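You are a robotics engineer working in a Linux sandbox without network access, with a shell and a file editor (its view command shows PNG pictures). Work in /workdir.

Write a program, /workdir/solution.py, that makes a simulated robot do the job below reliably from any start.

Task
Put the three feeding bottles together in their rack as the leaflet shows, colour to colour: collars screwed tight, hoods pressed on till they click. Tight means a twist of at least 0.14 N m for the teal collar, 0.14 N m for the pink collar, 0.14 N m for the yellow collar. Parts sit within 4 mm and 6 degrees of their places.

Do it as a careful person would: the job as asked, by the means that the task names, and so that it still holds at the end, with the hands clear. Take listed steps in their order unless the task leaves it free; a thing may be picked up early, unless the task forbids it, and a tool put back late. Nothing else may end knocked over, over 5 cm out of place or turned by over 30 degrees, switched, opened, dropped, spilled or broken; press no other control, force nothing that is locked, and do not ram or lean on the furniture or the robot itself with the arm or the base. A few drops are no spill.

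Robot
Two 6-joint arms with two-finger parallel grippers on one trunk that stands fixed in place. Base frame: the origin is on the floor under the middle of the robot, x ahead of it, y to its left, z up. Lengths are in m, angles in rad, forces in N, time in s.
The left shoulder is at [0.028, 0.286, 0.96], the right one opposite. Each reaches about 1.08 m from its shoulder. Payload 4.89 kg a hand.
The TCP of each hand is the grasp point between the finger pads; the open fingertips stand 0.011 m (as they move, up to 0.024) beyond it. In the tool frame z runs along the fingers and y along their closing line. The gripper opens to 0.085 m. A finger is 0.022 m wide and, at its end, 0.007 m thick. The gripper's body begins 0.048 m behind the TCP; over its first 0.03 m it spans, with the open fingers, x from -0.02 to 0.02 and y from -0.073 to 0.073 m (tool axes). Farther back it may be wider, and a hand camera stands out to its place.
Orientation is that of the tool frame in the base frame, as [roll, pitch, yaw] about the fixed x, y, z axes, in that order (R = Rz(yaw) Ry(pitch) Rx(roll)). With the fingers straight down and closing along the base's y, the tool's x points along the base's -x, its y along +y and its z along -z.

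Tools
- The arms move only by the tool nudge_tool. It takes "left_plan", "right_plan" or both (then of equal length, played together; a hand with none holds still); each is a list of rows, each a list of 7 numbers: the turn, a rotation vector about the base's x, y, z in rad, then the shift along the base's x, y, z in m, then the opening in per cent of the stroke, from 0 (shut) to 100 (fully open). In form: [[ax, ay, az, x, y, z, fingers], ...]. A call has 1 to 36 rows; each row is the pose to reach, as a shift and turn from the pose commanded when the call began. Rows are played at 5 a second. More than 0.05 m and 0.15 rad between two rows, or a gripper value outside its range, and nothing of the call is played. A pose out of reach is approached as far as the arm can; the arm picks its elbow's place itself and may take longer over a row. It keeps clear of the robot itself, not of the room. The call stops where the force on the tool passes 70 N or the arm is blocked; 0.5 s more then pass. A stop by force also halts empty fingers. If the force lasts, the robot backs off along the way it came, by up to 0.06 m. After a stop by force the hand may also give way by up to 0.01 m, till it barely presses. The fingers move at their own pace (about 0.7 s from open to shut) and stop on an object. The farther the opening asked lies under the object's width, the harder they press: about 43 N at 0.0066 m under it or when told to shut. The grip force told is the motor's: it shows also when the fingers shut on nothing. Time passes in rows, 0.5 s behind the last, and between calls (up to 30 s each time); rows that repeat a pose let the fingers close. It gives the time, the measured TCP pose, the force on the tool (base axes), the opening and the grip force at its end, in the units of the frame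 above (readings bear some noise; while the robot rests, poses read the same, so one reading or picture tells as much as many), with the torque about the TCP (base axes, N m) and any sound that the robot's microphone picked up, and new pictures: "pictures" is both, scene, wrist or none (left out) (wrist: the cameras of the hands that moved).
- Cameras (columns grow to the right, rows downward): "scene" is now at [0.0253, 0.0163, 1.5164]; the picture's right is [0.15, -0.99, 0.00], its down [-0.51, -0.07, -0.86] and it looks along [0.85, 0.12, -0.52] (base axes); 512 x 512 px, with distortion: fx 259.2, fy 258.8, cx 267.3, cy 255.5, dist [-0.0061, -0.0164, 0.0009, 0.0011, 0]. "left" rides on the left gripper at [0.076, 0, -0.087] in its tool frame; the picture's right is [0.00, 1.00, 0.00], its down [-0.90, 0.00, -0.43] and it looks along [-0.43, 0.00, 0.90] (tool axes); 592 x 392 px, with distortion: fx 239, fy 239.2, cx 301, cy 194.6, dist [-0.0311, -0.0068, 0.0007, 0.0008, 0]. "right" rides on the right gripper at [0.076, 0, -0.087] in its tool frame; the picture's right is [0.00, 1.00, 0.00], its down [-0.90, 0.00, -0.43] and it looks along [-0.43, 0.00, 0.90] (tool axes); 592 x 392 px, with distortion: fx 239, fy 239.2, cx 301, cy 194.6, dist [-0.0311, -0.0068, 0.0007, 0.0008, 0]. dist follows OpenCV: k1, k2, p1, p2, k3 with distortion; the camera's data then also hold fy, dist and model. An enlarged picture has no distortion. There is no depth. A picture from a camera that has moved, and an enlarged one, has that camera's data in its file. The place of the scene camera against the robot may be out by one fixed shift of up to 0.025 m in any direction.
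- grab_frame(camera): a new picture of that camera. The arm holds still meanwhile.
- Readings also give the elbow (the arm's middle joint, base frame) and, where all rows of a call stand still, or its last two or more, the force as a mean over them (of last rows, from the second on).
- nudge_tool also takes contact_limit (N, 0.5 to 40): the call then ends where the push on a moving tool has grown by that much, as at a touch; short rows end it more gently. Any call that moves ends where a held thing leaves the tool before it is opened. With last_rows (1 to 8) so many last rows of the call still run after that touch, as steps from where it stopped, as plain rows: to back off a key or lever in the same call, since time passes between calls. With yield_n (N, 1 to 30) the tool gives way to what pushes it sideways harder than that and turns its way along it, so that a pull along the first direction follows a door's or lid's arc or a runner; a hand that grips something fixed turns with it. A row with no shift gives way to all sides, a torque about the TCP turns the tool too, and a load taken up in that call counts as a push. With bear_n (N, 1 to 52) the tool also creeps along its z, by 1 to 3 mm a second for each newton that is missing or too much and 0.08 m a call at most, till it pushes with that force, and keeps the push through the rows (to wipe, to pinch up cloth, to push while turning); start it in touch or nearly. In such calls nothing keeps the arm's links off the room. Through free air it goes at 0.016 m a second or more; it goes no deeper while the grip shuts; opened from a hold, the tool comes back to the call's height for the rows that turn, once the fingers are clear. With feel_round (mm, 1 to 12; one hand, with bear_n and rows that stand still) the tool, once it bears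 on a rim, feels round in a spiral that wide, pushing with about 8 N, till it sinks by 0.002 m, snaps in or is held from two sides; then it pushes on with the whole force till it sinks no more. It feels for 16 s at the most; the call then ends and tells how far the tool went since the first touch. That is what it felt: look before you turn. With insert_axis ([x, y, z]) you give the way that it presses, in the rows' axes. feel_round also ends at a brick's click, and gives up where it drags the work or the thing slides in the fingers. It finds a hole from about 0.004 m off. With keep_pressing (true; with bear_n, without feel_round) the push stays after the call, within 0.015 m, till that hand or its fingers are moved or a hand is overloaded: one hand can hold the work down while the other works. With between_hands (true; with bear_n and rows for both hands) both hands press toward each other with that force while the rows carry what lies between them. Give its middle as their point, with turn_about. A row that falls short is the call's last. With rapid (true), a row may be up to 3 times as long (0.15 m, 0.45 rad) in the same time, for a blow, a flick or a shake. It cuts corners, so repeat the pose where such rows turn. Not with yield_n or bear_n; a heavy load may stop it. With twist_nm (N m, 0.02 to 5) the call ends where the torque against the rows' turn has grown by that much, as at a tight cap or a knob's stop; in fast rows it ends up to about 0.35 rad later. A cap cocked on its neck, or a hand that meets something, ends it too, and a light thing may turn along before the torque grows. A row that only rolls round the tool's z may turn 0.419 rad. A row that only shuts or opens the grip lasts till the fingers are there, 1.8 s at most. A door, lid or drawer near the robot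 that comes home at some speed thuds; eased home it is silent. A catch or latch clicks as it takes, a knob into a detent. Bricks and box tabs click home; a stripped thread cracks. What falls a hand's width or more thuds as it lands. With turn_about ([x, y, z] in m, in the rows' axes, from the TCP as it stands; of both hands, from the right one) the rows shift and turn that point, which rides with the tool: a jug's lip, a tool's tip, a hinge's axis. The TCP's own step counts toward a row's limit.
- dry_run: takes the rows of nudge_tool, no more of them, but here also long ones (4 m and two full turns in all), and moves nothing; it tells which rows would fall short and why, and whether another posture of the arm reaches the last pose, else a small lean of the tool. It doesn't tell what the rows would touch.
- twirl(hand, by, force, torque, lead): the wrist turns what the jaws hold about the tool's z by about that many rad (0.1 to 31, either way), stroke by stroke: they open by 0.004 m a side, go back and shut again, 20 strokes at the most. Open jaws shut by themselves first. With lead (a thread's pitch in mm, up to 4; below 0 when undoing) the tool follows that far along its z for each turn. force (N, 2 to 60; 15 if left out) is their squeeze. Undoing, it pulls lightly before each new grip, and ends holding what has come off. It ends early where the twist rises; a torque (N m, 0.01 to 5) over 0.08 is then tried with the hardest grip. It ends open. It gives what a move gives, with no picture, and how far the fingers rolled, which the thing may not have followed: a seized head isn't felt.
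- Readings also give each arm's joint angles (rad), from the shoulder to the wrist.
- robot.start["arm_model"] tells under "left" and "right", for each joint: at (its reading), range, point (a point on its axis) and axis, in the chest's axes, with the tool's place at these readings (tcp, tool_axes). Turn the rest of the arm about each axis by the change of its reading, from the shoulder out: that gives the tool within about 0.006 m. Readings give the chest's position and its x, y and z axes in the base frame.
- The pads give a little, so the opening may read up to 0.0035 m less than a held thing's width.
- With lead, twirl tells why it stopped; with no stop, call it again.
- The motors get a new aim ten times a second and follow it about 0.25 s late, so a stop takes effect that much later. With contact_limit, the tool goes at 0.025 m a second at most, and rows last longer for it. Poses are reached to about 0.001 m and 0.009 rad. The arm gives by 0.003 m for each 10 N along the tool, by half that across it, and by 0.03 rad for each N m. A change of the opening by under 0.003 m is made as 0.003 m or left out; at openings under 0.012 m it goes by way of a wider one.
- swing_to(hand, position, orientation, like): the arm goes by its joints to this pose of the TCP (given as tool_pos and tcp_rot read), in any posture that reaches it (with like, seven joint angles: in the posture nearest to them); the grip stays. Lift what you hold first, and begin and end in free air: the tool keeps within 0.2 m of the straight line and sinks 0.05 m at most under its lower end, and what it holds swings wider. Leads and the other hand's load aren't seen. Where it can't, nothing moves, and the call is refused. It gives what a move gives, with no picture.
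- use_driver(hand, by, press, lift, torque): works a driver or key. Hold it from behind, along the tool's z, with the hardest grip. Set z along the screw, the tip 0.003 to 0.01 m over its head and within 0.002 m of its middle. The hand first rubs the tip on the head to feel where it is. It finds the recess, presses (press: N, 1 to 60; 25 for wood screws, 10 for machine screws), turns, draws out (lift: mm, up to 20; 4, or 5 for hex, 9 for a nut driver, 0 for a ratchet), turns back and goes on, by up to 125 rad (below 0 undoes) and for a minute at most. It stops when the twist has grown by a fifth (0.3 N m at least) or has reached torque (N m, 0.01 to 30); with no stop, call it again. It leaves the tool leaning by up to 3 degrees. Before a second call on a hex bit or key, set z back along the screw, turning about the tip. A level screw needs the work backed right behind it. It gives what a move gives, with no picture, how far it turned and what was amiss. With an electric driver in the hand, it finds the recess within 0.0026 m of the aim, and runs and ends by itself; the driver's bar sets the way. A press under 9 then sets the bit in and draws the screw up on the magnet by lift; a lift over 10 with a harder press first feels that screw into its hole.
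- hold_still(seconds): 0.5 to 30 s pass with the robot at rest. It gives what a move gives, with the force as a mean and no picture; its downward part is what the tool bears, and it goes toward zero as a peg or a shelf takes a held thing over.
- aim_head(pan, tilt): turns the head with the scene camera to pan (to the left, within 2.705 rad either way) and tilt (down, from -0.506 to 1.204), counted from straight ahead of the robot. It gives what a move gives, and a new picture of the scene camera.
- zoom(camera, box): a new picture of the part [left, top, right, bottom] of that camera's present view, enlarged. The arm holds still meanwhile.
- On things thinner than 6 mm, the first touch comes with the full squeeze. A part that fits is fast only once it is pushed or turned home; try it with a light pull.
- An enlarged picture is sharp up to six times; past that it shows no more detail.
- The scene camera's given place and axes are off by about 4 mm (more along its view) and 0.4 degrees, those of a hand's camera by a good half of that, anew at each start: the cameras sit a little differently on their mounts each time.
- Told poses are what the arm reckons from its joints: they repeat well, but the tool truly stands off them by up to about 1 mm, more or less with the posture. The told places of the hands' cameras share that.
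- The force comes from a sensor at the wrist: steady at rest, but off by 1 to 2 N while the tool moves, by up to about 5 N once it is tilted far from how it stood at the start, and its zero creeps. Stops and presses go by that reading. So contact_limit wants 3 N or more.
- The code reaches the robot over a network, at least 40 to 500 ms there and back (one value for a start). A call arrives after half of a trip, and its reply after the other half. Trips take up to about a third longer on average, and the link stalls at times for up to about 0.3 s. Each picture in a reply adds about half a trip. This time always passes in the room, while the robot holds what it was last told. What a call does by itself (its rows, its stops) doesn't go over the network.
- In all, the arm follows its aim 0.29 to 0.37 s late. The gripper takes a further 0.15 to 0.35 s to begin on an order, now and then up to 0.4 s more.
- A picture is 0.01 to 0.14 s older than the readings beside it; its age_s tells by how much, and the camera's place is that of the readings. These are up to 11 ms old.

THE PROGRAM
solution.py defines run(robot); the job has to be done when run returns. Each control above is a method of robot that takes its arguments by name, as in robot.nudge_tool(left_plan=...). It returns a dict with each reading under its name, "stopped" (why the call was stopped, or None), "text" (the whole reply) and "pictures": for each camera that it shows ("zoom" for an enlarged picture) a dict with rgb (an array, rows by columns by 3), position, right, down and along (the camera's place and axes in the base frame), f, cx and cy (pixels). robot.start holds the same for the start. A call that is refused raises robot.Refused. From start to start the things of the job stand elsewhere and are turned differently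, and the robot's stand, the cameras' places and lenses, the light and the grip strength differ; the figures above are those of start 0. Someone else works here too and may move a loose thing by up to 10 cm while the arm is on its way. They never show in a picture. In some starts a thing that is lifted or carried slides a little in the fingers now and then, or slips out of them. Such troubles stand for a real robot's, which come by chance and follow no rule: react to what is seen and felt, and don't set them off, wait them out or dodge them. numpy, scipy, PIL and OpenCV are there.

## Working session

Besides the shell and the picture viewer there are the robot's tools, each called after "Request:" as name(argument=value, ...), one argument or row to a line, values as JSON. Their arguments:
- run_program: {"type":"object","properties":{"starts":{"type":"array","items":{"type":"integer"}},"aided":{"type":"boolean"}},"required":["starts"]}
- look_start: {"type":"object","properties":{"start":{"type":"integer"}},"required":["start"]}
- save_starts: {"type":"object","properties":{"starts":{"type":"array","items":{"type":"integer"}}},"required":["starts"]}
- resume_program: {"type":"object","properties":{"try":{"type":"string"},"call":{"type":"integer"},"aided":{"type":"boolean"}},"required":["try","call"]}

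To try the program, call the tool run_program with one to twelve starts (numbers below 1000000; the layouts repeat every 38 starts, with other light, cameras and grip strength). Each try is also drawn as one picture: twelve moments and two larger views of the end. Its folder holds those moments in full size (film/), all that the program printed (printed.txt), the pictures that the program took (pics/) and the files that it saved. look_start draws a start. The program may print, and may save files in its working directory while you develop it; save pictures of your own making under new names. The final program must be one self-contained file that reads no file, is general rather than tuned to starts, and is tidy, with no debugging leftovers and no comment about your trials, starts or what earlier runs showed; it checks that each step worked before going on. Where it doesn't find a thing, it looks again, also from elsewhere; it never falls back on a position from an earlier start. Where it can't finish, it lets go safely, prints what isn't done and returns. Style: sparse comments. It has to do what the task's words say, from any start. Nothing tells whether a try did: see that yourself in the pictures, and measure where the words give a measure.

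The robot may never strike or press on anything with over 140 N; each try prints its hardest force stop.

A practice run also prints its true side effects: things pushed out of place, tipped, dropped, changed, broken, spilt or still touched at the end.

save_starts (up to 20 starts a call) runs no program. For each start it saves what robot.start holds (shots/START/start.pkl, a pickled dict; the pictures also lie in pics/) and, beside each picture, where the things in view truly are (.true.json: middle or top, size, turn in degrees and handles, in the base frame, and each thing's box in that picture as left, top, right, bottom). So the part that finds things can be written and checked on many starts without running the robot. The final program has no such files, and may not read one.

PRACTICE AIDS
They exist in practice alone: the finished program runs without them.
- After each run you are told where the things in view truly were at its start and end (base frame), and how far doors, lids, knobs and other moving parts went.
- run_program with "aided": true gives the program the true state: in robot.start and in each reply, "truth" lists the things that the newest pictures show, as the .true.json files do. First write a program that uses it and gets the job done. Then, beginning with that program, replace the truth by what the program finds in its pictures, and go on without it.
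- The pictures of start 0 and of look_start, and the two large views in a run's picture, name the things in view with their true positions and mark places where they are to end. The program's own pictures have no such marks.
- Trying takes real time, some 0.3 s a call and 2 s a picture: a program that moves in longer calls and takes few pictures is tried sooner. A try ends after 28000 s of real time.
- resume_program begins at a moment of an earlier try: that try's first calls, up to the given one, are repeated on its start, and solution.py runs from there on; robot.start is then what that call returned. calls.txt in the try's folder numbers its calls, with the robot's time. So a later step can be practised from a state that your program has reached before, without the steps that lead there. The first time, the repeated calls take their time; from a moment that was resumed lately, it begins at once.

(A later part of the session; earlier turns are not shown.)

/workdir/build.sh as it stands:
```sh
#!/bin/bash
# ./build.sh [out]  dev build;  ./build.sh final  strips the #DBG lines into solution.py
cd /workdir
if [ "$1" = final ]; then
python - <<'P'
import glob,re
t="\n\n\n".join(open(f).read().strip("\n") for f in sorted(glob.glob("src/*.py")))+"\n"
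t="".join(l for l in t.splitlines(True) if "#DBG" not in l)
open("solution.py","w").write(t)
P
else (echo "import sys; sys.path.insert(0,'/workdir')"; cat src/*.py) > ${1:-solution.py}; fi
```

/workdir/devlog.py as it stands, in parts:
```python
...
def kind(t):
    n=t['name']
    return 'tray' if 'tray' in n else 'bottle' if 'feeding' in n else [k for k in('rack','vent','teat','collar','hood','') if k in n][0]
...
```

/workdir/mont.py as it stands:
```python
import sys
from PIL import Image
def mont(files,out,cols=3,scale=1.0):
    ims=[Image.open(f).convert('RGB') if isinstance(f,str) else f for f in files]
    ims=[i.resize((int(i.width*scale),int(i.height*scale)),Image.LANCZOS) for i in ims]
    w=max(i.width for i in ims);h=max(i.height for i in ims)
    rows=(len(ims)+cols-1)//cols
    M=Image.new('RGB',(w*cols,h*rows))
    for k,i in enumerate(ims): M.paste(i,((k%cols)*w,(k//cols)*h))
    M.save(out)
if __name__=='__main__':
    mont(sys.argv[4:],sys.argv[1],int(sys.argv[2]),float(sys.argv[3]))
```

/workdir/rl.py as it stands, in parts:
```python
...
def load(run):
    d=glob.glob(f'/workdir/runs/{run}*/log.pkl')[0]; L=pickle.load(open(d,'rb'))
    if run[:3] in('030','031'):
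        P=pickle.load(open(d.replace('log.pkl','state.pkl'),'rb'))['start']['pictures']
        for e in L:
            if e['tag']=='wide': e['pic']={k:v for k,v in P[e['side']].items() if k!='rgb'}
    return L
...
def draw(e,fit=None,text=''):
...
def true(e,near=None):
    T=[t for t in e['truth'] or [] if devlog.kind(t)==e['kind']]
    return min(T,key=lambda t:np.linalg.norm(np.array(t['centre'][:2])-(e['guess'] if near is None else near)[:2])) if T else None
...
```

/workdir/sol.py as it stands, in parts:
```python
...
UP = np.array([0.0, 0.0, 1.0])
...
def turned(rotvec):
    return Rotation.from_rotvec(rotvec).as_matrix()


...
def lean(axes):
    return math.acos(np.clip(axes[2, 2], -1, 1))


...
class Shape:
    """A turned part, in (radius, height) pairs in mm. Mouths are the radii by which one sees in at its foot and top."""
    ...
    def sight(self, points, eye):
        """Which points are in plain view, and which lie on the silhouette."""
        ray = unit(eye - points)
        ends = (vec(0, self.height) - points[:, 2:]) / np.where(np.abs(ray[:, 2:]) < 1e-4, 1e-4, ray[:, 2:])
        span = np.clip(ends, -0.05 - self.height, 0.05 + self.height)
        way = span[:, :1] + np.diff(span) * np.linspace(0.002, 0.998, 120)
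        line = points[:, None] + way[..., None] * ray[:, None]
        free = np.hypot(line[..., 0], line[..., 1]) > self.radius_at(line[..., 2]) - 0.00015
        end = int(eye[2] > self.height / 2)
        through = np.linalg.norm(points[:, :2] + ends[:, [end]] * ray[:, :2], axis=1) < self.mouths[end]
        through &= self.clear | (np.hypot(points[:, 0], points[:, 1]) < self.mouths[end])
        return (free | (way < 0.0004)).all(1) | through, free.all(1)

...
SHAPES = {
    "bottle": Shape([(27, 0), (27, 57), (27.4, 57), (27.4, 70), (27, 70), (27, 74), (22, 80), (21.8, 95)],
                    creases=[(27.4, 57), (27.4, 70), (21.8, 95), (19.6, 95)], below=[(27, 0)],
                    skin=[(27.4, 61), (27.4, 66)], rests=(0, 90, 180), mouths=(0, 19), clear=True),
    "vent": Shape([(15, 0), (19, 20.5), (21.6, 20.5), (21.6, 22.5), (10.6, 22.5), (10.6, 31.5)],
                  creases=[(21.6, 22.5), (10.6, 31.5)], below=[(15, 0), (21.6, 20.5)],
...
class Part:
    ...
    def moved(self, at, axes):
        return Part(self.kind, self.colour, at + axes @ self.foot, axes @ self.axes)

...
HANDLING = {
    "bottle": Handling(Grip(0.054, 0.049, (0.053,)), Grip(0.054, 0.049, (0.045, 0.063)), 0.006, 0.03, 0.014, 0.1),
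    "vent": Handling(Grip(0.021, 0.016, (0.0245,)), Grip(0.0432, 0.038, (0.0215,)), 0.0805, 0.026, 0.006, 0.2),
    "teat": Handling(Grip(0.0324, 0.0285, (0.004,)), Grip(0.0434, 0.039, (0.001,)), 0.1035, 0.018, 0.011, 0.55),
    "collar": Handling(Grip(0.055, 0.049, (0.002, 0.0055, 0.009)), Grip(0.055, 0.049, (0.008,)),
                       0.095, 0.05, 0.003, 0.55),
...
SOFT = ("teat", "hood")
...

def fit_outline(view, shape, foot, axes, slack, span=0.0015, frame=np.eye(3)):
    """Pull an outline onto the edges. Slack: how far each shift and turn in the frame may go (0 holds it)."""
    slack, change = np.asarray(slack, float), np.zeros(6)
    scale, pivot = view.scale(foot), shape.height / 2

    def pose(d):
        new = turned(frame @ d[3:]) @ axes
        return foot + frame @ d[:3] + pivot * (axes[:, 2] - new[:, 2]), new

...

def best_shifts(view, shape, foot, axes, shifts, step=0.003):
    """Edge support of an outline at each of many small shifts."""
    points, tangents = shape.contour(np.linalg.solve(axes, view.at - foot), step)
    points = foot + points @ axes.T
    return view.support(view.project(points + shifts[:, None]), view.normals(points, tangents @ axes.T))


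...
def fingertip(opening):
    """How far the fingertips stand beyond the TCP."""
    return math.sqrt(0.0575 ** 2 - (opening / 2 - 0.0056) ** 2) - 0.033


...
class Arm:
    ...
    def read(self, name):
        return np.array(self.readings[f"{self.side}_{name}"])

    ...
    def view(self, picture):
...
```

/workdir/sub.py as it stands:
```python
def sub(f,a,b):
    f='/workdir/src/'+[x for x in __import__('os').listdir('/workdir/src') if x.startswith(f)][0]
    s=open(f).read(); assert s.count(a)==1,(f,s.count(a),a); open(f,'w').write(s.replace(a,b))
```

```bash
cd /workdir && cat > hs.py <<'E'
import pickle,glob,sys,numpy as np,math
sys.path.insert(0,'.'); import devlog
np.set_printoptions(precision=1,suppress=True,linewidth=160)
K=sys.argv[1]
for d in sorted(sum((glob.glob(f'runs/{r}*') for r in sys.argv[2:]),[])):
    try: L=pickle.load(open(d+'/log.pkl','rb'))
    except Exception: continue
    prev=None
    for e in L:
        if e['kind']!=K or not e['truth'] or not e['fit']: continue
        at,ax=e['pose']; mid=e['fit'][0]+e['fit'][1][:,2]*devlog.H[K]/2
        T=[t for t in e['truth'] if devlog.kind(t)==K]
        if not T: continue
        t=min(T,key=lambda t:np.linalg.norm(t['centre']-mid)); loc=(np.array(t['centre'])-at)@ax
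        if e['tag']=='inspect': prev=(loc,math.acos(-ax[2,2]),e['call']); continue
        if e['tag']=='held' and prev:
            err=(mid-t['centre'])@ax*1e3; sh=(loc-prev[0])*1e3
            if np.linalg.norm(err)>1.8 or np.linalg.norm(sh)>2.5 or '-a' in sys.argv:
                print(d[5:],e['call'],e['side'][0],'tilt%.2f'%prev[1],'true shift',sh,'fit err',err,'s%.2f'%e['fit'][2],'w%.1f'%(e['width']*1e3),'lean %.0f/%s'%(math.degrees(math.acos(min(1,e['fit'][1][2,2]))),t['tilt']))
E
python hs.py collar 024 028 032 | head -50; python hs.py collar 024 028 032 -a | wc -l
```

```text
024_start12 284 l tilt0.20 true shift [-0.3  0.4  0.3] fit err [ 0.6 -1.  -1.4] s0.69 w54.9 lean 14/12
024_start7 347 l tilt0.10 true shift [-0.2 -0.2  1. ] fit err [-0.3 -0.8 -2.3] s0.72 w54.5 lean 9/6
024_start7 350 l tilt0.10 true shift [ 0.1 -1.   0.8] fit err [-0.6 -0.2 -2.2] s0.70 w54.5 lean 1/3
024_start8 246 l tilt0.20 true shift [ 2.1  1.1 -3.8] fit err [-1.9 -0.1  4.3] s0.66 w53.2 lean 12/5
024_start8 249 l tilt0.20 true shift [ 1.7  1.5 -3.5] fit err [-1.5 -0.4  4.1] s0.63 w53.2 lean 0/7
024_start8 256 l tilt0.20 true shift [ 2.1  1.4 -2.8] fit err [-1.9 -0.3  3.4] s0.66 w53.2 lean 12/5
024_start8 259 l tilt0.20 true shift [ 2.1  1.4 -2.9] fit err [-1.9 -0.3  3.5] s0.64 w53.2 lean 0/7
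028_start0 285 r tilt0.00 true shift [-0.9  1.5  0.1] fit err [ 0.9 -0.1 -1.9] s0.74 w54.7 lean 0/0
028_start0 364 r tilt0.20 true shift [-0.5  0.2 -0.1] fit err [ 1.1  0.6 -2.1] s0.72 w54.0 lean 3/0
028_start12 256 l tilt0.20 true shift [-0.2 -0.6  0.6] fit err [ 0.2 -0.4 -2.3] s0.64 w54.9 lean 11/11
028_start15 300 r tilt0.00 true shift [-0.3  0.  -6.3] fit err [-2.2  0.8  4.7] s0.70 w53.2 lean 6/0
028_start15 304 r tilt0.00 true shift [-0.   0.4 -7. ] fit err [-2.3  0.5  5.1] s0.73 w53.2 lean 0/6
028_start15 323 l tilt0.01 true shift [-0.7 -0.2  0.4] fit err [ 1.5  0.  -1.6] s0.72 w54.8 lean 3/0
028_start15 326 l tilt0.01 true shift [-0.1 -0.4  0.2] fit err [ 1.1  0.3 -1.5] s0.71 w54.8 lean 0/3
028_start15 384 l tilt0.10 true shift [-0.4 -0.1  0.1] fit err [ 1.5  0.2 -1.6] s0.66 w54.8 lean 0/0
032_start23 440 l tilt0.20 true shift [-0.4  1.1  0.8] fit err [ 0.6  0.1 -2.3] s0.77 w54.3 lean 3/0
032_start24 299 r tilt0.00 true shift [-0.2 -0.4  0.3] fit err [ 0.9 -0.7 -1.9] s0.77 w54.0 lean 0/0
032_start24 435 l tilt0.30 true shift [-0.7  0.5  0.2] fit err [-3.  -0.6  1.9] s0.64 w54.0 lean 18/17
032_start24 438 l tilt0.30 true shift [-1.1  0.3  0.3] fit err [-2.8 -0.4  1.9] s0.60 w54.0 lean 0/0
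032_start24 446 l tilt0.30 true shift [-0.5 -0.9  0.1] fit err [-1.8  0.7  4.4] s0.70 w53.7 lean 12/6
032_start24 449 l tilt0.30 true shift [-0.7  0.1 -0.4] fit err [-1.5 -0.3  4.9] s0.68 w53.7 lean 0/7
032_start24 457 l tilt0.30 true shift [-1.1 -0.6 -0.3] fit err [-1.2  0.5  4.8] s0.69 w53.7 lean 11/5
032_start24 460 l tilt0.30 true shift [-0.6 -0.6 -0.3] fit err [-1.7  0.4  4.9] s0.68 w53.7 lean 0/7
032_start26 393 r tilt0.01 true shift [ 0.8  1.1 -0. ] fit err [-0.7  0.9 -1.5] s0.78 w54.3 lean 0/0
032_start27 255 l tilt0.20 true shift [-0.6 -0.1  0.6] fit err [ 0.8  0.1 -1.8] s0.70 w54.8 lean 11/11
032_start28 304 l tilt0.30 true shift [ 3.8  0.2 -3.5] fit err [-4.2  0.2  2.2] s0.55 w53.2 lean 17/17
032_start28 307 l tilt0.30 true shift [ 4.   0.8 -3. ] fit err [-3.4 -0.5  5.6] s0.62 w53.2 lean 3/0
032_start28 316 l tilt0.30 true shift [ 3.1  0.3 -3.9] fit err [-2.2  0.2  6.2] s0.61 w53.2 lean 23/16
032_start28 319 l tilt0.30 true shift [ 4.2  0.7 -3.5] fit err [-3.4 -0.4  6.3] s0.64 w53.2 lean 3/7
032_start28 327 l tilt0.30 true shift [ 3.   0.5 -3.3] fit err [-1.9 -0.1  5.2] s0.67 w53.2 lean 23/16
032_start28 330 l tilt0.30 true shift [ 3.5 -0.  -3.5] fit err [-2.3  0.4  5.3] s0.64 w53.2 lean 0/7
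032_start28 335 l tilt0.30 true shift [ 3.9  0.7 -3.7] fit err [-2.5 -0.4  5.4] s0.65 w53.2 lean 0/7
032_start28 340 l tilt0.30 true shift [ 3.8  0.6 -3.7] fit err [-2.4 -0.3  5.3] s0.69 w53.2 lean 0/7
032_start28 457 l tilt0.01 true shift [-0.9 -0.5  0.3] fit err [ 0.5 -0.  -1.7] s0.72 w53.6 lean 1/1
032_start28 516 l tilt0.10 true shift [-0.1 -1.3  0.7] fit err [-0.3  0.6 -2.2] s0.69 w54.7 lean 6/6
032_start32 341 l tilt0.10 true shift [ 0.1 -0.1  0.3] fit err [ 1.1 -0.4 -1.6] s0.74 w54.7 lean 9/6
032_start32 344 l tilt0.10 true shift [-0.1 -0.4  0.4] fit err [ 1.3 -0.1 -1.7] s0.70 w54.7 lean 0/3
150
```

```bash
cd /workdir && python mont.py v/a.png 3 0.8 runs/037_start156/pics/{289,295,298,310,322,327}_zoom.png; python - <<'E'
import json,numpy as np
for n in (287,289,295,298,307,310,318,322,327):
    c=json.load(open(f'/workdir/runs/037_start156/pics/{n}_zoom.json')); print(n,c['position'],'camera pitch from vertical %.2f'%np.arccos(-c['along'][2]))
E
```

```text
287 [0.7743, -0.056, 0.86] camera pitch from vertical 0.75
289 [0.7742, -0.0557, 0.8273] camera pitch from vertical 0.75
295 [0.8369, 0.3279, 1.0898] camera pitch from vertical 0.45
298 [0.761, 0.3369, 0.9707] camera pitch from vertical 0.75
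307 [0.8366, 0.3289, 1.0904] camera pitch from vertical 0.44
310 [0.7602, 0.337, 0.9681] camera pitch from vertical 0.76
318 [0.8343, 0.3288, 1.0889] camera pitch from vertical 0.45
322 [0.7558, 0.3376, 0.98] camera pitch from vertical 0.75
327 [0.7552, 0.3389, 0.9799] camera pitch from vertical 0.76
```

View /workdir/v/a.png

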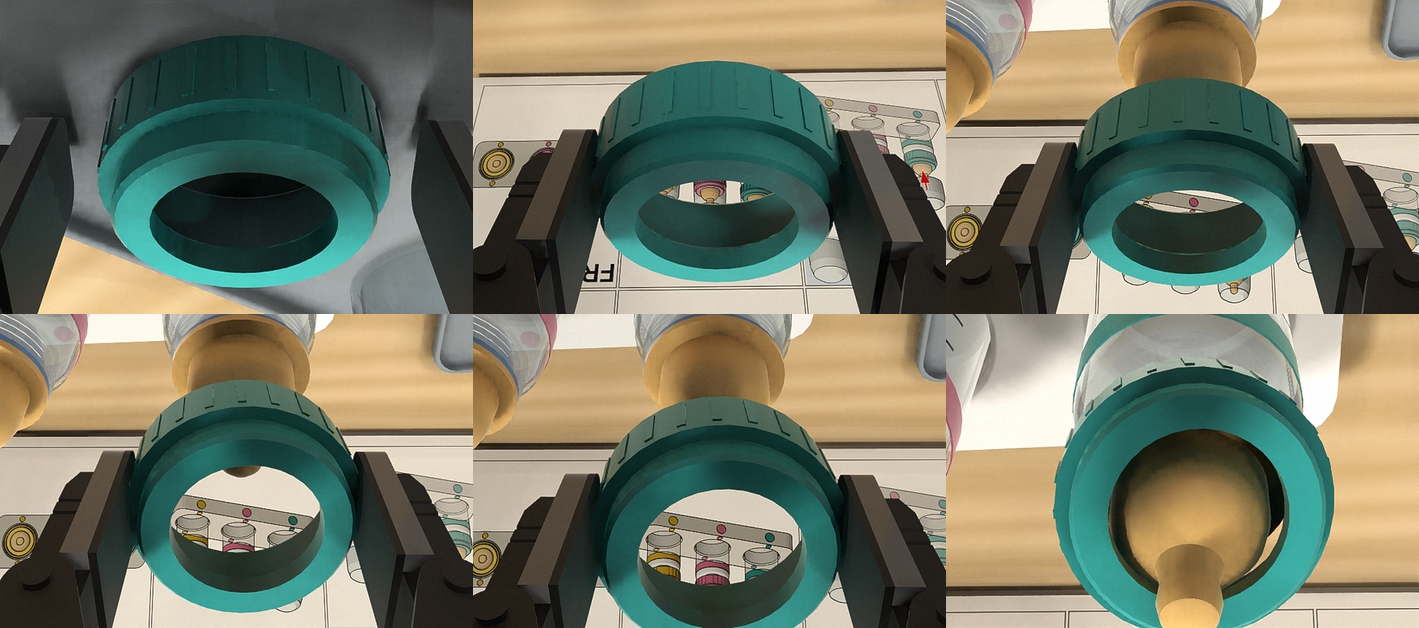

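```bash
cd /workdir; cat he.py; ./build.sh; echo '{"run":"032_start23","call":421,"state":365,"until":600,"cap":560}' > resume.json; for k in bottle vent teat hood; do echo $k; python hs.py $k 024 028 032 | awk '{print}' | grep -v "true shift \[ *-\?[01]\.[0-9 ]* *-\?[01]\.[0-9 ]* *-\?[012]\." | head -14; done; grep -h "lower" runs/0{24,28,32}*/notes.txt | awk '{k=$3; s=$5; lim=(k=="bottle")?14:(k=="vent")?6:(k=="teat")?11:(k=="collar")?3:5; n[k]++; if(s>lim) f[k]++} END{for(k in n) print k,n[k],f[k]+0}'
```

```text
"""replay in-hand fits"""
import sys
from rl import *
H=devlog.H
for run in sys.argv[1:]:
    out={}
    for e in load(run):
        if e['tag']!='held': continue
        at,axes=e['pose']; k=e['kind']; part=Part(k,None,e['load'][1],e['load'][2]).moved(at,axes)
        sq=min(1,e['width']/HANDLING[k].width) if k in SOFT else 1
        f=fit_held(view(e),part,axes,at+axes[:,2]*(fingertip(e['width'])-.006),sq)
        t=true(e); err=(f.foot+f.axes[:,2]*H[k]/2-t['centre'])*1e3; mv=(f.foot-part.foot)@axes*1e3; tl=np.degrees(lean(f.axes))
        out.setdefault(k,[]).append(f.score)
        if np.abs(mv).max()>2 or np.abs(err).max()>3 or abs(tl-t['tilt'])>2.5: print(run,e['call'],k,'s%.2f'%f.score,'mv',mv.round(1),'err',err.round(1),'lean %.0f'%tl,t['tilt'])
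    print(run,{k:round(min(v),2) for k,v in out.items()})
bottle
024_start10 97 l tilt0.00 true shift [-0.  -0.4  3.7] fit err [-1.   0.7  0.7] s0.69 w52.0 lean 5/5
024_start10 101 l tilt0.00 true shift [-0.4 -0.4  3.7] fit err [-0.5  0.6  0.7] s0.80 w52.0 lean 0/0
024_start12 118 l tilt0.00 true shift [-0.5 -0.7  7.4] fit err [-0.6 -0.4  0.1] s0.66 w53.6 lean 0/1
024_start12 122 l tilt0.00 true shift [-0.1 -0.4  7.9] fit err [-1.  -0.8 -0.4] s0.69 w53.6 lean 0/0
024_start12 144 l tilt0.01 true shift [ 0.2 -0.4  5.9] fit err [-1.3 -0.5 -0. ] s0.78 w52.0 lean 0/1
vent
teat
024_start10 259 l tilt0.10 true shift [ 1.  -0.1  3.5] fit err [-1.2  0.8  0.6] s0.82 w29.1 lean 6/3
024_start10 262 l tilt0.10 true shift [ 0.9 -0.1  3.3] fit err [-1.2  0.8  0.9] s0.86 w29.1 lean 0/2
024_start11 201 l tilt0.00 true shift [0.6 0.3 3. ] fit err [ 0.2 -0.6 -0.4] s0.77 w29.1 lean 0/0
024_start11 204 l tilt0.00 true shift [0.6 0.3 3.1] fit err [ 0.2 -0.7 -0.5] s0.86 w29.1 lean 0/0
hood
024_start12 588 r tilt0.00 true shift [126.9  18.6  35.9] fit err [-126.7  -19.3  -37.1] s0.21 w49.7 lean 0/125
028_start0 521 r tilt0.40 true shift [ 3.4 -0.   6.4] fit err [-0.3  0.7 -0.3] s0.47 w51.5 lean 1/0
028_start14 623 r tilt0.10 true shift [-0.2  0.6  5. ] fit err [-0.6 -0.5  1.5] s0.66 w51.5 lean 0/1
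028_start14 643 l tilt0.00 true shift [-29.3  44.  104.1] fit err [ 31.4 -43.9 -80.4] s0.19 w50.5 lean 0/0
028_start15 595 l tilt0.00 true shift [ 0.3 -1.1 13.4] fit err [0.8 0.5 0.1] s0.75 w55.6 lean 0/0
028_start15 600 l tilt0.00 true shift [ 0.7 -1.2 14. ] fit err [-0.8  0.5  2.7] s0.68 w51.2 lean 11/12
028_start15 603 l tilt0.00 true shift [ 0.8 -0.6 13.3] fit err [-0.8 -0.2  3.3] s0.57 w51.2 lean 1/1
032_start28 675 l tilt0.01 true shift [ 0.3 -1.5  4.5] fit err [-0.2  0.   1.5] s0.50 w52.1 lean 5/5
032_start28 678 l tilt0.01 true shift [ 1.1 -1.6  4.5] fit err [-1.   0.1  2.3] s0.42 w52.1 lean 0/0
teat 53 0
hood 89 0
vent 51 0
bottle 54 1
collar 75 9
```

Request:
run_program(
  starts=[156,148],
  aided=true,
)

```text
start 156: the program ran to its end; ended at 1061 s after 556 calls; force stops 0; side effects: none; picture: runs/038_start156/film.png
truly, at the start (base frame, m): bottle rack middle [0.864, 0.239, 0.754], turned -94.0 degrees; teal feeding bottle middle [0.905, 0.555, 0.791], turned -90.0 degrees; air vent middle [0.824, 0.595, 0.76], turned 17.0 degrees; bottle teat middle [0.762, 0.136, 0.76], turned -24.0 degrees; pink feeding bottle middle [0.905, 0.47, 0.791], turned -90.0 degrees; air vent middle [0.743, 0.533, 0.76], turned -92.0 degrees; bottle teat middle [0.765, -0.001, 0.764], turned -97.0 degrees; yellow feeding bottle middle [0.905, 0.64, 0.791], turned -90.0 degrees; air vent middle [0.785, 0.47, 0.76], turned -90.0 degrees; bottle teat middle [0.759, -0.135, 0.764], turned -90.0 degrees; teal collar middle [0.839, -0.136, 0.755], turned -90.0 degrees; bottle hood middle [0.92, 0.034, 0.767], turned -90.0 degrees; pink collar middle [0.84, 0.034, 0.755], turned -90.0 degrees; bottle hood middle [0.932, -0.05, 0.767],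 turned -4.0 degrees; yellow collar middle [0.84, -0.051, 0.755], turned -90.0 degrees; bottle hood middle [0.926, -0.15, 0.767], turned 103.0 degrees
truly, at the end (base frame, m): bottle rack middle [0.864, 0.239, 0.754], turned -94.0 degrees; teal feeding bottle middle [0.87, 0.325, 0.793], turned 107.0 degrees; air vent middle [0.86, 0.155, 0.837], turned -131.0 degrees; bottle teat middle [0.869, 0.324, 0.863], turned -127.0 degrees; pink feeding bottle middle [0.865, 0.239, 0.793], turned -179.0 degrees; air vent middle [0.869, 0.324, 0.837], turned 134.0 degrees; bottle teat middle [0.865, 0.24, 0.863], turned -120.0 degrees; yellow feeding bottle middle [0.86, 0.154, 0.793], turned 89.0 degrees; air vent middle [0.865, 0.24, 0.837], turned -149.0 degrees; bottle teat middle [0.86, 0.155, 0.863], turned 174.0 degrees; teal collar middle [0.87, 0.325, 0.841], turned 16.0 degrees; bottle hood middle [0.87, 0.325, 0.868], turned -74.0 degrees; pink collar middle [0.865, 0.239, 0.841], turned 76.0 degrees; bottle hood middle [0.865, 0.239, 0.868], turned 19.0 degrees; yellow collar middle [0.86, 0.154, 0.841], turned -15.0 degrees; bottle hood middle [0.86, 0.154, 0.868], turned 127.0 degrees
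The teal collar is tight at 0.29 N m.
The pink collar is tight at 0.25 N m.
The yellow collar is tight at 0.28 N m.
The teal bottle's hood has clicked.
The pink bottle's hood has clicked.
The yellow bottle's hood has clicked.
END calls 556 clock 1061.0
The three bottles are put together.

start 148: the program ran to its end; ended at 1129 s after 560 calls; force stops 0; side effects: fb hood1 is still touched; picture: runs/038_start148/film.png
truly, at the start (base frame, m): bottle rack middle [0.842, 0.141, 0.754], turned 4.0 degrees; teal feeding bottle middle [0.902, 0.442, 0.791], turned -88.0 degrees; air vent middle [0.828, 0.526, 0.76], turned 136.0 degrees; bottle teat middle [0.74, 0.026, 0.76], turned -67.0 degrees; pink feeding bottle middle [0.905, 0.357, 0.791], turned -88.0 degrees; air vent middle [0.828, 0.457, 0.76], turned -98.0 degrees; bottle teat middle [0.745, -0.082, 0.764], turned -76.0 degrees; yellow feeding bottle middle [0.899, 0.527, 0.791], turned -88.0 degrees; air vent middle [0.786, 0.352, 0.76], turned -88.0 degrees; bottle teat middle [0.76, -0.24, 0.764], turned -90.0 degrees; teal collar middle [0.84, -0.24, 0.755], turned -90.0 degrees; bottle hood middle [0.92, -0.07, 0.767], turned -90.0 degrees; pink collar middle [0.84, -0.07, 0.755], turned -90.0 degrees; bottle hood middle [0.92, -0.155, 0.767], turned -90.0 degrees; yellow collar middle [0.84, -0.155, 0.755], turned -90.0 degrees; bottle hood middle [0.92, -0.24, 0.767], turned -90.0 degrees
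truly, at the end (base frame, m): bottle rack middle [0.834, 0.22, 0.754], turned 5.0 degrees; teal feeding bottle middle [0.75, 0.213, 0.793], turned -128.0 degrees; air vent middle [0.919, 0.228, 0.837], turned -126.0 degrees; bottle teat middle [0.75, 0.213, 0.863], turned -91.0 degrees; pink feeding bottle middle [0.835, 0.22, 0.793], turned 144.0 degrees; air vent middle [0.835, 0.22, 0.837], turned 126.0 degrees; bottle teat middle [0.835, 0.22, 0.863], turned 156.0 degrees; yellow feeding bottle middle [0.919, 0.228, 0.793], turned 10.0 degrees; air vent middle [0.75, 0.213, 0.837], turned -166.0 degrees; bottle teat middle [0.919, 0.228, 0.863], turned 44.0 degrees; teal collar middle [0.75, 0.213, 0.841], turned 120.0 degrees; bottle hood middle [0.75, 0.213, 0.868], turned -87.0 degrees; pink collar middle [0.835, 0.22, 0.841], turned 4.0 degrees; bottle hood middle [0.836, 0.22, 0.868], turned -79.0 degrees; yellow collar middle [0.919, 0.228, 0.841], turned -129.0 degrees; bottle hood middle [0.92, -0.24, 0.767], turned -90.0 degrees
The teal collar is tight at 0.28 N m.
The pink collar is tight at 0.29 N m.
The yellow collar is tight at 0.22 N m.
The teal bottle's hood has clicked.
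The pink bottle's hood has clicked.
END calls 560 clock 1128.9
```

```bash
cd /workdir && grep -h "drag\|rack shift\|push \|TROUBLE" runs/038_start148/notes.txt; grep -h "drag\|rack shift\|push " runs/0{24,28,32}*/notes.txt | cut -c1-90; cat rl.py | head -30; python hs.py collar 038
```

```text
[52] drag 0.03 L p=710.0 131.5 777.2 F=0.6 0.0 -0.3 Tz=-0.01 w=0.0 g=37
[57] rack shift [12. 81.  0.]
[61] drag 0.019999999999999997 L p=732.3 211.8 778.5 F=2.7 0.0 0.8 Tz=0.00 w=0.0 g=36
[66] rack shift [-10.  79.   0.]
[51] drag 0.07999999999999999 L p=728.4 203.3 777.8 F=2.9 -0.2 -0.3 Tz=-0.02 w=0.0 g=33
[56] rack shift [-82.  -1.   0.]
[669] push L p=760.5 203.2 775.5 F=-3.0 1.1 -0.2 Tz=-0.05 w=30.2 g=0
[675] rack shift [-4. -1. -0.]
[55] drag 0.01 L p=742.0 199.6 778.9 F=1.7 -0.2 0.1 Tz=0.01 w=0.0 g=32
[60] rack shift [-12.  -3.  -0.]
[54] drag 0.01 L p=893.8 228.6 777.8 F=0.3 -2.7 0.1 Tz=0.01 w=0.0 g=29
[59] rack shift [ 2. 13.  0.]
[52] drag 0.039999999999999994 L p=753.5 287.2 778.1 F=3.0 -0.2 0.7 Tz=-0.01 w=0.0 g=30
[57] rack shift [-35.  24.   0.]
[588] push L p=748.3 290.3 775.3 F=-2.5 3.4 -0.8 Tz=-0.14 w=30.4 g=0
[593] rack shift [-4.  0. -0.]
"""replay helpers for run logs"""
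import pickle,glob,sys,numpy as np,cv2
from sol import *
from mont import mont
from PIL import Image
import devlog
def load(run):
    d=glob.glob(f'/workdir/runs/{run}*/log.pkl')[0]; L=pickle.load(open(d,'rb'))
    if run[:3] in('030','031'):
        P=pickle.load(open(d.replace('log.pkl','state.pkl'),'rb'))['start']['pictures']
        for e in L:
            if e['tag']=='wide': e['pic']={k:v for k,v in P[e['side']].items() if k!='rgb'}
    return L
def view(e):
    v=View(dict(e['pic'],rgb=cv2.imdecode(e['png'],1)),e['told'],e['mount'],e['cast']); v.hidden=cv2.imdecode(e['hidden'],0); return v
def shape(e): return RACK if e['kind']=='rack' else SHAPES[e['kind']]
def draw(e,fit=None,text=''):
    v=view(e); im=v.rgb.copy()
    for c in cv2.findContours(v.hidden,cv2.RETR_LIST,cv2.CHAIN_APPROX_SIMPLE)[0]: cv2.polylines(im,[c],True,(0,255,0),1)
    f=fit or e['fit']
    if f:
        foot,axes,score=f[:3]
        for p in v.project(foot+shape(e).contour((v.at-foot)@axes,.003)[0]@axes.T): cv2.circle(im,tuple(np.rint(p*8).astype(int)),8,(255,0,0),-1,cv2.LINE_AA,3)
        text+=' %.2f'%score
    cv2.putText(im,f"{e['call']} {e['tag']} {e['kind']}"+text,(5,22),0,.7,(255,0,0),2)
    return Image.fromarray(im)
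def true(e,near=None):
    T=[t for t in e['truth'] or [] if devlog.kind(t)==e['kind']]
    return min(T,key=lambda t:np.linalg.norm(np.array(t['centre'][:2])-(e['guess'] if near is None else near)[:2])) if T else None
if __name__=='__main__':
038_start156 315 l tilt0.00 true shift [ 0.4 -0.9  0.7] fit err [ 0.3  0.1 -1.8] s0.73 w54.1 lean 3/0
```

```bash
cd /workdir; ./build.sh sol.py; nproc; cat > he2.py <<'E'
import sys,os; os.environ['OMP_NUM_THREADS']='1'; os.environ['OPENBLAS_NUM_THREADS']='1'
from rl import *
from multiprocessing import Pool
cv2.setNumThreads(1)
H=devlog.H
def fh(view, part, hand, pivot, squash, ox=10, oz=2, ou=2, op=.6, top=3, sl=.0005):
    squash = hand @ np.diag([1, squash, 1]) @ hand.T
    steps = np.array(list(itertools.product(np.arange(-6, 6.1, .75), np.arange(-9.1, 26, 0.7)))) / 1000
    shifts, odds = steps @ [hand[:, 0], -UP], np.abs(steps) @ (ox, oz)+ (ou-oz)*np.maximum(-steps[:,1],0)
    options = []
    for pitch in np.radians(np.arange(-30, 31, 3)):
        turn = turned(pitch * hand[:, 1])
        foot, axes = pivot + turn @ (part.foot - pivot), squash @ turn @ part.axes
        doubt = odds + op * abs(pitch)
        merits = best_shifts(view, part.shape, foot, axes, shifts) - doubt
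        options.append((merits.max(), doubt[merits.argmax()], foot + shifts[merits.argmax()], axes))
    fits = [(fit_outline(view, part.shape, foot, axes, (sl, 0.0007, sl, 0, 0.008, 0), frame=hand), doubt)
            for _, doubt, foot, axes in sorted(options, key=lambda option: -option[0])[:top]]
    fit = max(fits, key=lambda pair: pair[0].score - pair[1])[0]
    fit.axes = np.linalg.solve(squash, fit.axes)
    return fit
V={'cur':fit_held}
for a in sys.argv[2:]: V[a]=partial(fh,**eval(f'dict({a})'))
def job(d):
    out=[]; first=False; prior=None
    for e in load(d):
        if e['tag']=='inspect' and e['load'] is None: first=True
        if e['tag']!='held' or e['kind'] not in sys.argv[1].split(','): continue
        at,axes=e['pose']; k=e['kind']
        if first: prior=e['load']; first=False
        part=Part(k,None,prior[1],prior[2]).moved(at,axes)
        sq=min(1,e['width']/HANDLING[k].along.width) if k in SOFT else 1
        t=true(e)
        if not t or np.linalg.norm(t['centre']-part.middle)>.03: continue
        r={}
        for n,f in V.items():
            f=f(view(e),part,axes,at+axes[:,2]*(fingertip(e['width'])-.006),sq)
            r[n]=((f.foot+f.axes[:,2]*H[k]/2-t['centre'])@axes*1e3,np.degrees(lean(f.axes))-t['tilt'],f.score)
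        out.append((d,e['call'],k,r))
    return out
runs=[os.path.basename(d) for r in('024','028','032','038') for d in glob.glob(f'runs/{r}*') if os.path.exists(d+'/log.pkl')]
R=sum(Pool().map(job,runs,1),[]); pickle.dump(R,open('v/he2.pkl','wb'))
for k in sys.argv[1].split(','):
    for n in V:
        E=np.array([r[3][n][0] for r in R if r[2]==k]); T=np.abs([r[3][n][1] for r in R if r[2]==k])
        print(k,n.ljust(28),len(E),'mean',E.mean(0).round(1),'|x|>2:',(abs(E[:,0])>2).sum(),'|z|>3:',(abs(E[:,2])>3).sum(),'tilt>4:',(T>4).sum(),'max',abs(E).max(0).round(1))
E
time python he2.py collar "ox=10" "ox=5,ou=5" "ox=10,op=.3" "ox=5,op=.3,top=6,sl=.001"
```

```text
2
collar cur                          164 mean [-0.1 -0.1 -0.2] |x|>2: 8 |z|>3: 9 tilt>4: 6 max [3.6 1.3 7. ]
collar ox=10                        164 mean [ 0.  -0.1 -0.5] |x|>2: 3 |z|>3: 7 tilt>4: 4 max [3.6 1.3 7. ]
collar ox=5,ou=5                    164 mean [ 0.  -0.1 -0.5] |x|>2: 1 |z|>3: 6 tilt>4: 5 max [2.1 1.3 5.2]
collar ox=10,op=.3                  164 mean [ 0.  -0.1 -0.4] |x|>2: 3 |z|>3: 9 tilt>4: 6 max [3.6 1.3 7. ]
collar ox=5,op=.3,top=6,sl=.001     164 mean [ 0.1 -0.1 -0.7] |x|>2: 0 |z|>3: 4 tilt>4: 3 max [1.9 1.2 5. ]
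real	2m2.510s
user	3m54.051s
sys	0m6.986s
```

```bash
cd /workdir && python - <<'E'
import pickle,numpy as np
R=pickle.load(open('v/he2.pkl','rb')); n="ox=5,op=.3,top=6,sl=.001"
for d,c,k,r in R:
    e=r[n]
    if abs(e[0][2])>2.6 or abs(e[1])>4 or abs(e[0][0])>1.7: print(d,c,e[0].round(1),'%.0f s%.2f'%e[1:],'| cur',r['cur'][0].round(1),'%.0f s%.2f'%r['cur'][1:])
E
python rl.py 032_start24 435 446 449 && cp v/a.png v/b.png; time python he2.py bottle,vent,teat,hood "ox=5,op=.3,top=6,sl=.001" "ox=8,ou=8,op=.5,top=6,sl=.0007"
```

```text
024_start8 256 [-0.1 -0.3 -2.6] 1 s0.70 | cur [-1.  -0.6 -1.1] 1 s0.67
024_start7 347 [-0.  -0.9 -2.7] 3 s0.72 | cur [-0.2 -0.9 -2.6] -0 s0.69
028_start15 323 [ 1.9 -0.1 -2.2] 3 s0.75 | cur [ 1.3 -0.2 -0.7] 0 s0.70
028_start12 256 [ 0.9 -0.5 -2.9] 3 s0.69 | cur [-0.1 -0.5 -1.1] -0 s0.68
032_start24 446 [ 1.1  0.6 -2.7] 2 s0.70 | cur [-2.1  0.8  5.1] 6 s0.66
032_start24 449 [-1.6 -0.2  5. ] -7 s0.67 | cur [-1.9 -0.1  5.5] -7 s0.67
032_start24 457 [-1.2  0.5  4.9] 6 s0.69 | cur [-1.3  0.5  5. ] 6 s0.68
032_start24 460 [-1.6  0.3  4.7] -7 s0.68 | cur [-1.5  0.3  4.4] -7 s0.67
032_start26 335 [-0.4 -0.2 -2.8] 3 s0.71 | cur [-0.7 -0.3 -2.3] 0 s0.67
032_start27 255 [ 1.2  0.1 -2.9] 1 s0.69 | cur [ 1.   0.1 -2.1] 0 s0.82
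038_start148 350 [ 1.5  0.9 -3.2] 3 s0.71 | cur [ 0.4  0.8 -1.3] 0 s0.68
038_start148 353 [ 0.7 -0.1 -2.7] 0 s0.63 | cur [ 0.3 -0.1 -1.5] 0 s0.65
bottle cur                          120 mean [-0.9 -0.1 -0.1] |x|>2: 2 |z|>3: 0 tilt>4: 0 max [2.2 1.6 1. ]
bottle ox=5,op=.3,top=6,sl=.001     120 mean [-0.9 -0.1 -0.1] |x|>2: 3 |z|>3: 0 tilt>4: 0 max [3.1 1.6 2.1]
bottle ox=8,ou=8,op=.5,top=6,sl=.0007 120 mean [-1.  -0.1 -0.1] |x|>2: 3 |z|>3: 0 tilt>4: 0 max [3.  1.6 2.1]
vent cur                          114 mean [-0.5 -0.2 -0.1] |x|>2: 0 |z|>3: 0 tilt>4: 0 max [1.9 1.2 1.6]
vent ox=5,op=.3,top=6,sl=.001     114 mean [-0.5 -0.2 -0.1] |x|>2: 0 |z|>3: 0 tilt>4: 0 max [1.9 1.2 1.5]
vent ox=8,ou=8,op=.5,top=6,sl=.0007 114 mean [-0.5 -0.2 -0. ] |x|>2: 0 |z|>3: 0 tilt>4: 0 max [1.9 1.2 1.8]
teat cur                          120 mean [-1.1  0.   0.1] |x|>2: 17 |z|>3: 0 tilt>4: 0 max [2.9 1.4 2. ]
teat ox=5,op=.3,top=6,sl=.001     120 mean [-1.3  0.   0.6] |x|>2: 26 |z|>3: 1 tilt>4: 1 max [4.2 1.4 6.3]
teat ox=8,ou=8,op=.5,top=6,sl=.0007 120 mean [-1.3  0.   0.5] |x|>2: 21 |z|>3: 1 tilt>4: 3 max [4.2 1.3 6.5]
hood cur                          199 mean [-0.4  0.1  1.5] |x|>2: 5 |z|>3: 21 tilt>4: 1 max [3.5 2.3 4.1]
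hood ox=5,op=.3,top=6,sl=.001     199 mean [-1.2  0.1  2.7] |x|>2: 23 |z|>3: 67 tilt>4: 2 max [7.3 2.4 8.9]
hood ox=8,ou=8,op=.5,top=6,sl=.0007 199 mean [-1.   0.1  2.5] |x|>2: 15 |z|>3: 54 tilt>4: 1 max [6.3 2.1 8.9]
real	4m11.762s
user	7m48.652s
sys	0m12.822s
```

View /workdir/v/b.png

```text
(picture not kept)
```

```bash
cd /workdir && python - <<'E'
from sub import sub
sub('b_','(np.hypot(points[:, 0], points[:, 1]) < self.mouths[end])','(np.hypot(points[:, 0], points[:, 1]) < self.mouths.max())')
s=open('he2.py').read()
s=s.replace("def fh(view, part, hand, pivot, squash, ox=10, oz=2, ou=2, op=.6, top=3, sl=.0005):\n","""P=[(27.3, 0), (27.3, 15.3), (26.5, 16.5), (24.8, 16.5), (24.4, 21.5)]
def mk(lip=16.5,ri=23.5): return Shape(P,creases=[(17.1,21.5),(24.4,21.5),(17.1,lip),(ri,0)],below=[(27.3,0)],skin=[],rests=(),mouths=(ri+.1,17))
def fh(view, part, hand, pivot, squash, ox=10, oz=2, ou=2, op=.6, top=3, sl=.0005, lip=0, ri=23.5):
    shape=mk(lip,ri) if lip else part.shape
""").replace("best_shifts(view, part.shape","best_shifts(view, shape").replace("fit_outline(view, part.shape","fit_outline(view, shape")
open('he2.py','w').write(s)
E
./build.sh sol.py; python - <<'E'
import sys; sys.argv=['x','collar']
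src=open('/workdir/he2.py').read().split("V={'cur'")[0]; exec(src)
ims=[]
for run,calls in (('032_start24',(435,449,460)),('032_start28',(304,319,457))):
  for e in load(run):
    if e['tag']=='held' and e['call'] in calls:
        at,axes=e['pose']; part=Part('collar',None,e['load'][1],e['load'][2]).moved(at,axes)
        f=fh(view(e),part,axes,at+axes[:,2]*(fingertip(e['width'])-.006),1,ox=5,op=.3,top=6,sl=.001,lip=16.5)
        old=SHAPES['collar']; SHAPES['collar']=mk(); 
        ims.append(draw(e,(f.foot,f.axes,f.score),str(((f.foot+f.axes[:,2]*.011-true(e)['centre'])@axes*1e3).round(1)))); SHAPES['collar']=old
mont(ims,'v/a.png',3,.8)
E
```

```text
(no output)
```

View /workdir/v/a.png

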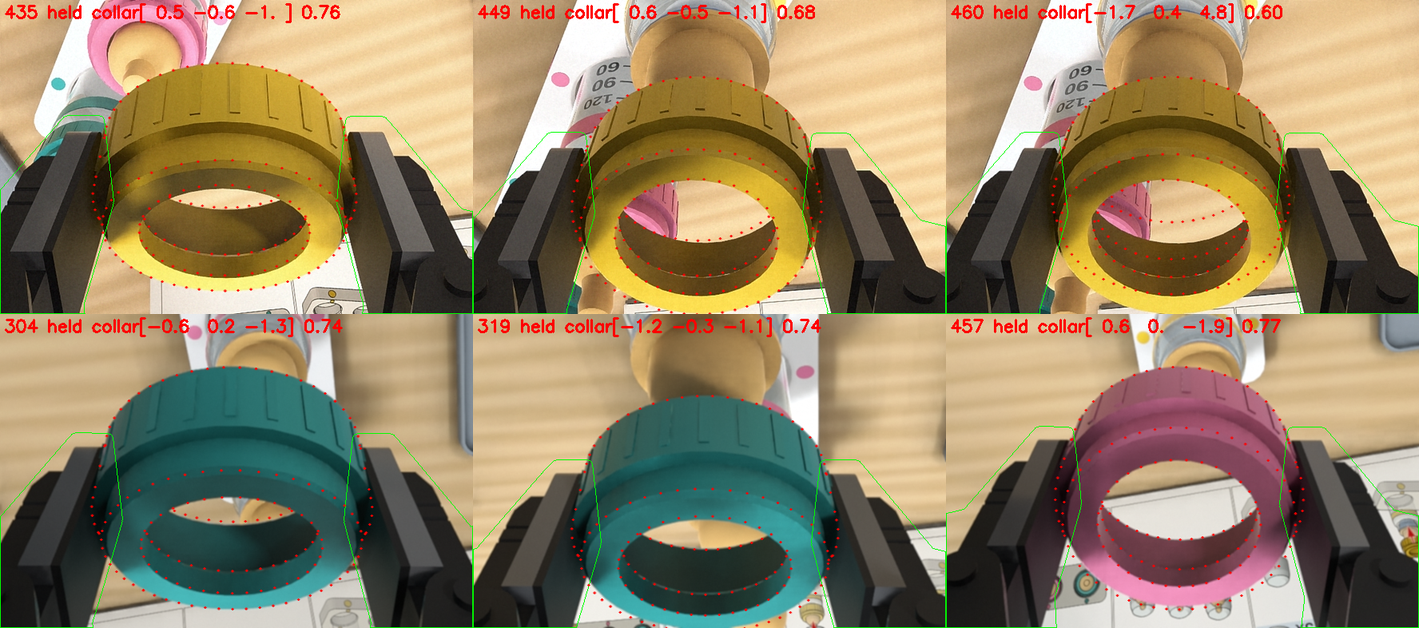

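```bash
cd /workdir && sed -i "s/^V={'cur':fit_held}/V={}/" he2.py && time python he2.py collar "lip=16.5,ox=25" "lip=16.5,ox=10" "lip=16.5,ox=5,op=.3,top=6,sl=.001" "lip=16.5,ox=5,op=.3,top=3" "lip=16.5,ox=5,op=.15,top=3"; python - <<'E'
import pickle,numpy as np
R=pickle.load(open('/workdir/v/he2.pkl','rb'))
for n in R[0][3]: print(n,np.percentile([r[3][n][2] for r in R],[0,5,50]).round(2),np.std([r[3][n][0] for r in R],0).round(2))
E
```

```text
collar lip=16.5,ox=25               164 mean [-0.  -0.1 -1.2] |x|>2: 10 |z|>3: 2 tilt>4: 2 max [5.3 1.3 5. ]
collar lip=16.5,ox=10               164 mean [ 0.2 -0.1 -1.4] |x|>2: 3 |z|>3: 1 tilt>4: 1 max [2.2 1.3 4.4]
collar lip=16.5,ox=5,op=.3,top=6,sl=.001 164 mean [ 0.4 -0.1 -1.7] |x|>2: 4 |z|>3: 1 tilt>4: 0 max [2.5 1.3 3.2]
collar lip=16.5,ox=5,op=.3,top=3    164 mean [ 0.3 -0.1 -1.5] |x|>2: 4 |z|>3: 1 tilt>4: 0 max [2.2 1.3 3.2]
collar lip=16.5,ox=5,op=.15,top=3   164 mean [ 0.3 -0.1 -1.5] |x|>2: 4 |z|>3: 1 tilt>4: 0 max [2.2 1.3 3.2]
lip=16.5,ox=25 [0.55 0.6  0.75] [1.2  0.51 1.22]
lip=16.5,ox=10 [0.59 0.64 0.75] [0.69 0.51 0.87]
lip=16.5,ox=5,op=.3,top=6,sl=.001 [0.63 0.67 0.76] [0.69 0.51 0.72]
lip=16.5,ox=5,op=.3,top=3 [0.59 0.64 0.75] [0.71 0.5  0.74]
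lip=16.5,ox=5,op=.15,top=3 [0.59 0.64 0.75] [0.71 0.5  0.74]
real	2m28.020s
user	4m45.817s
sys	0m6.751s
```

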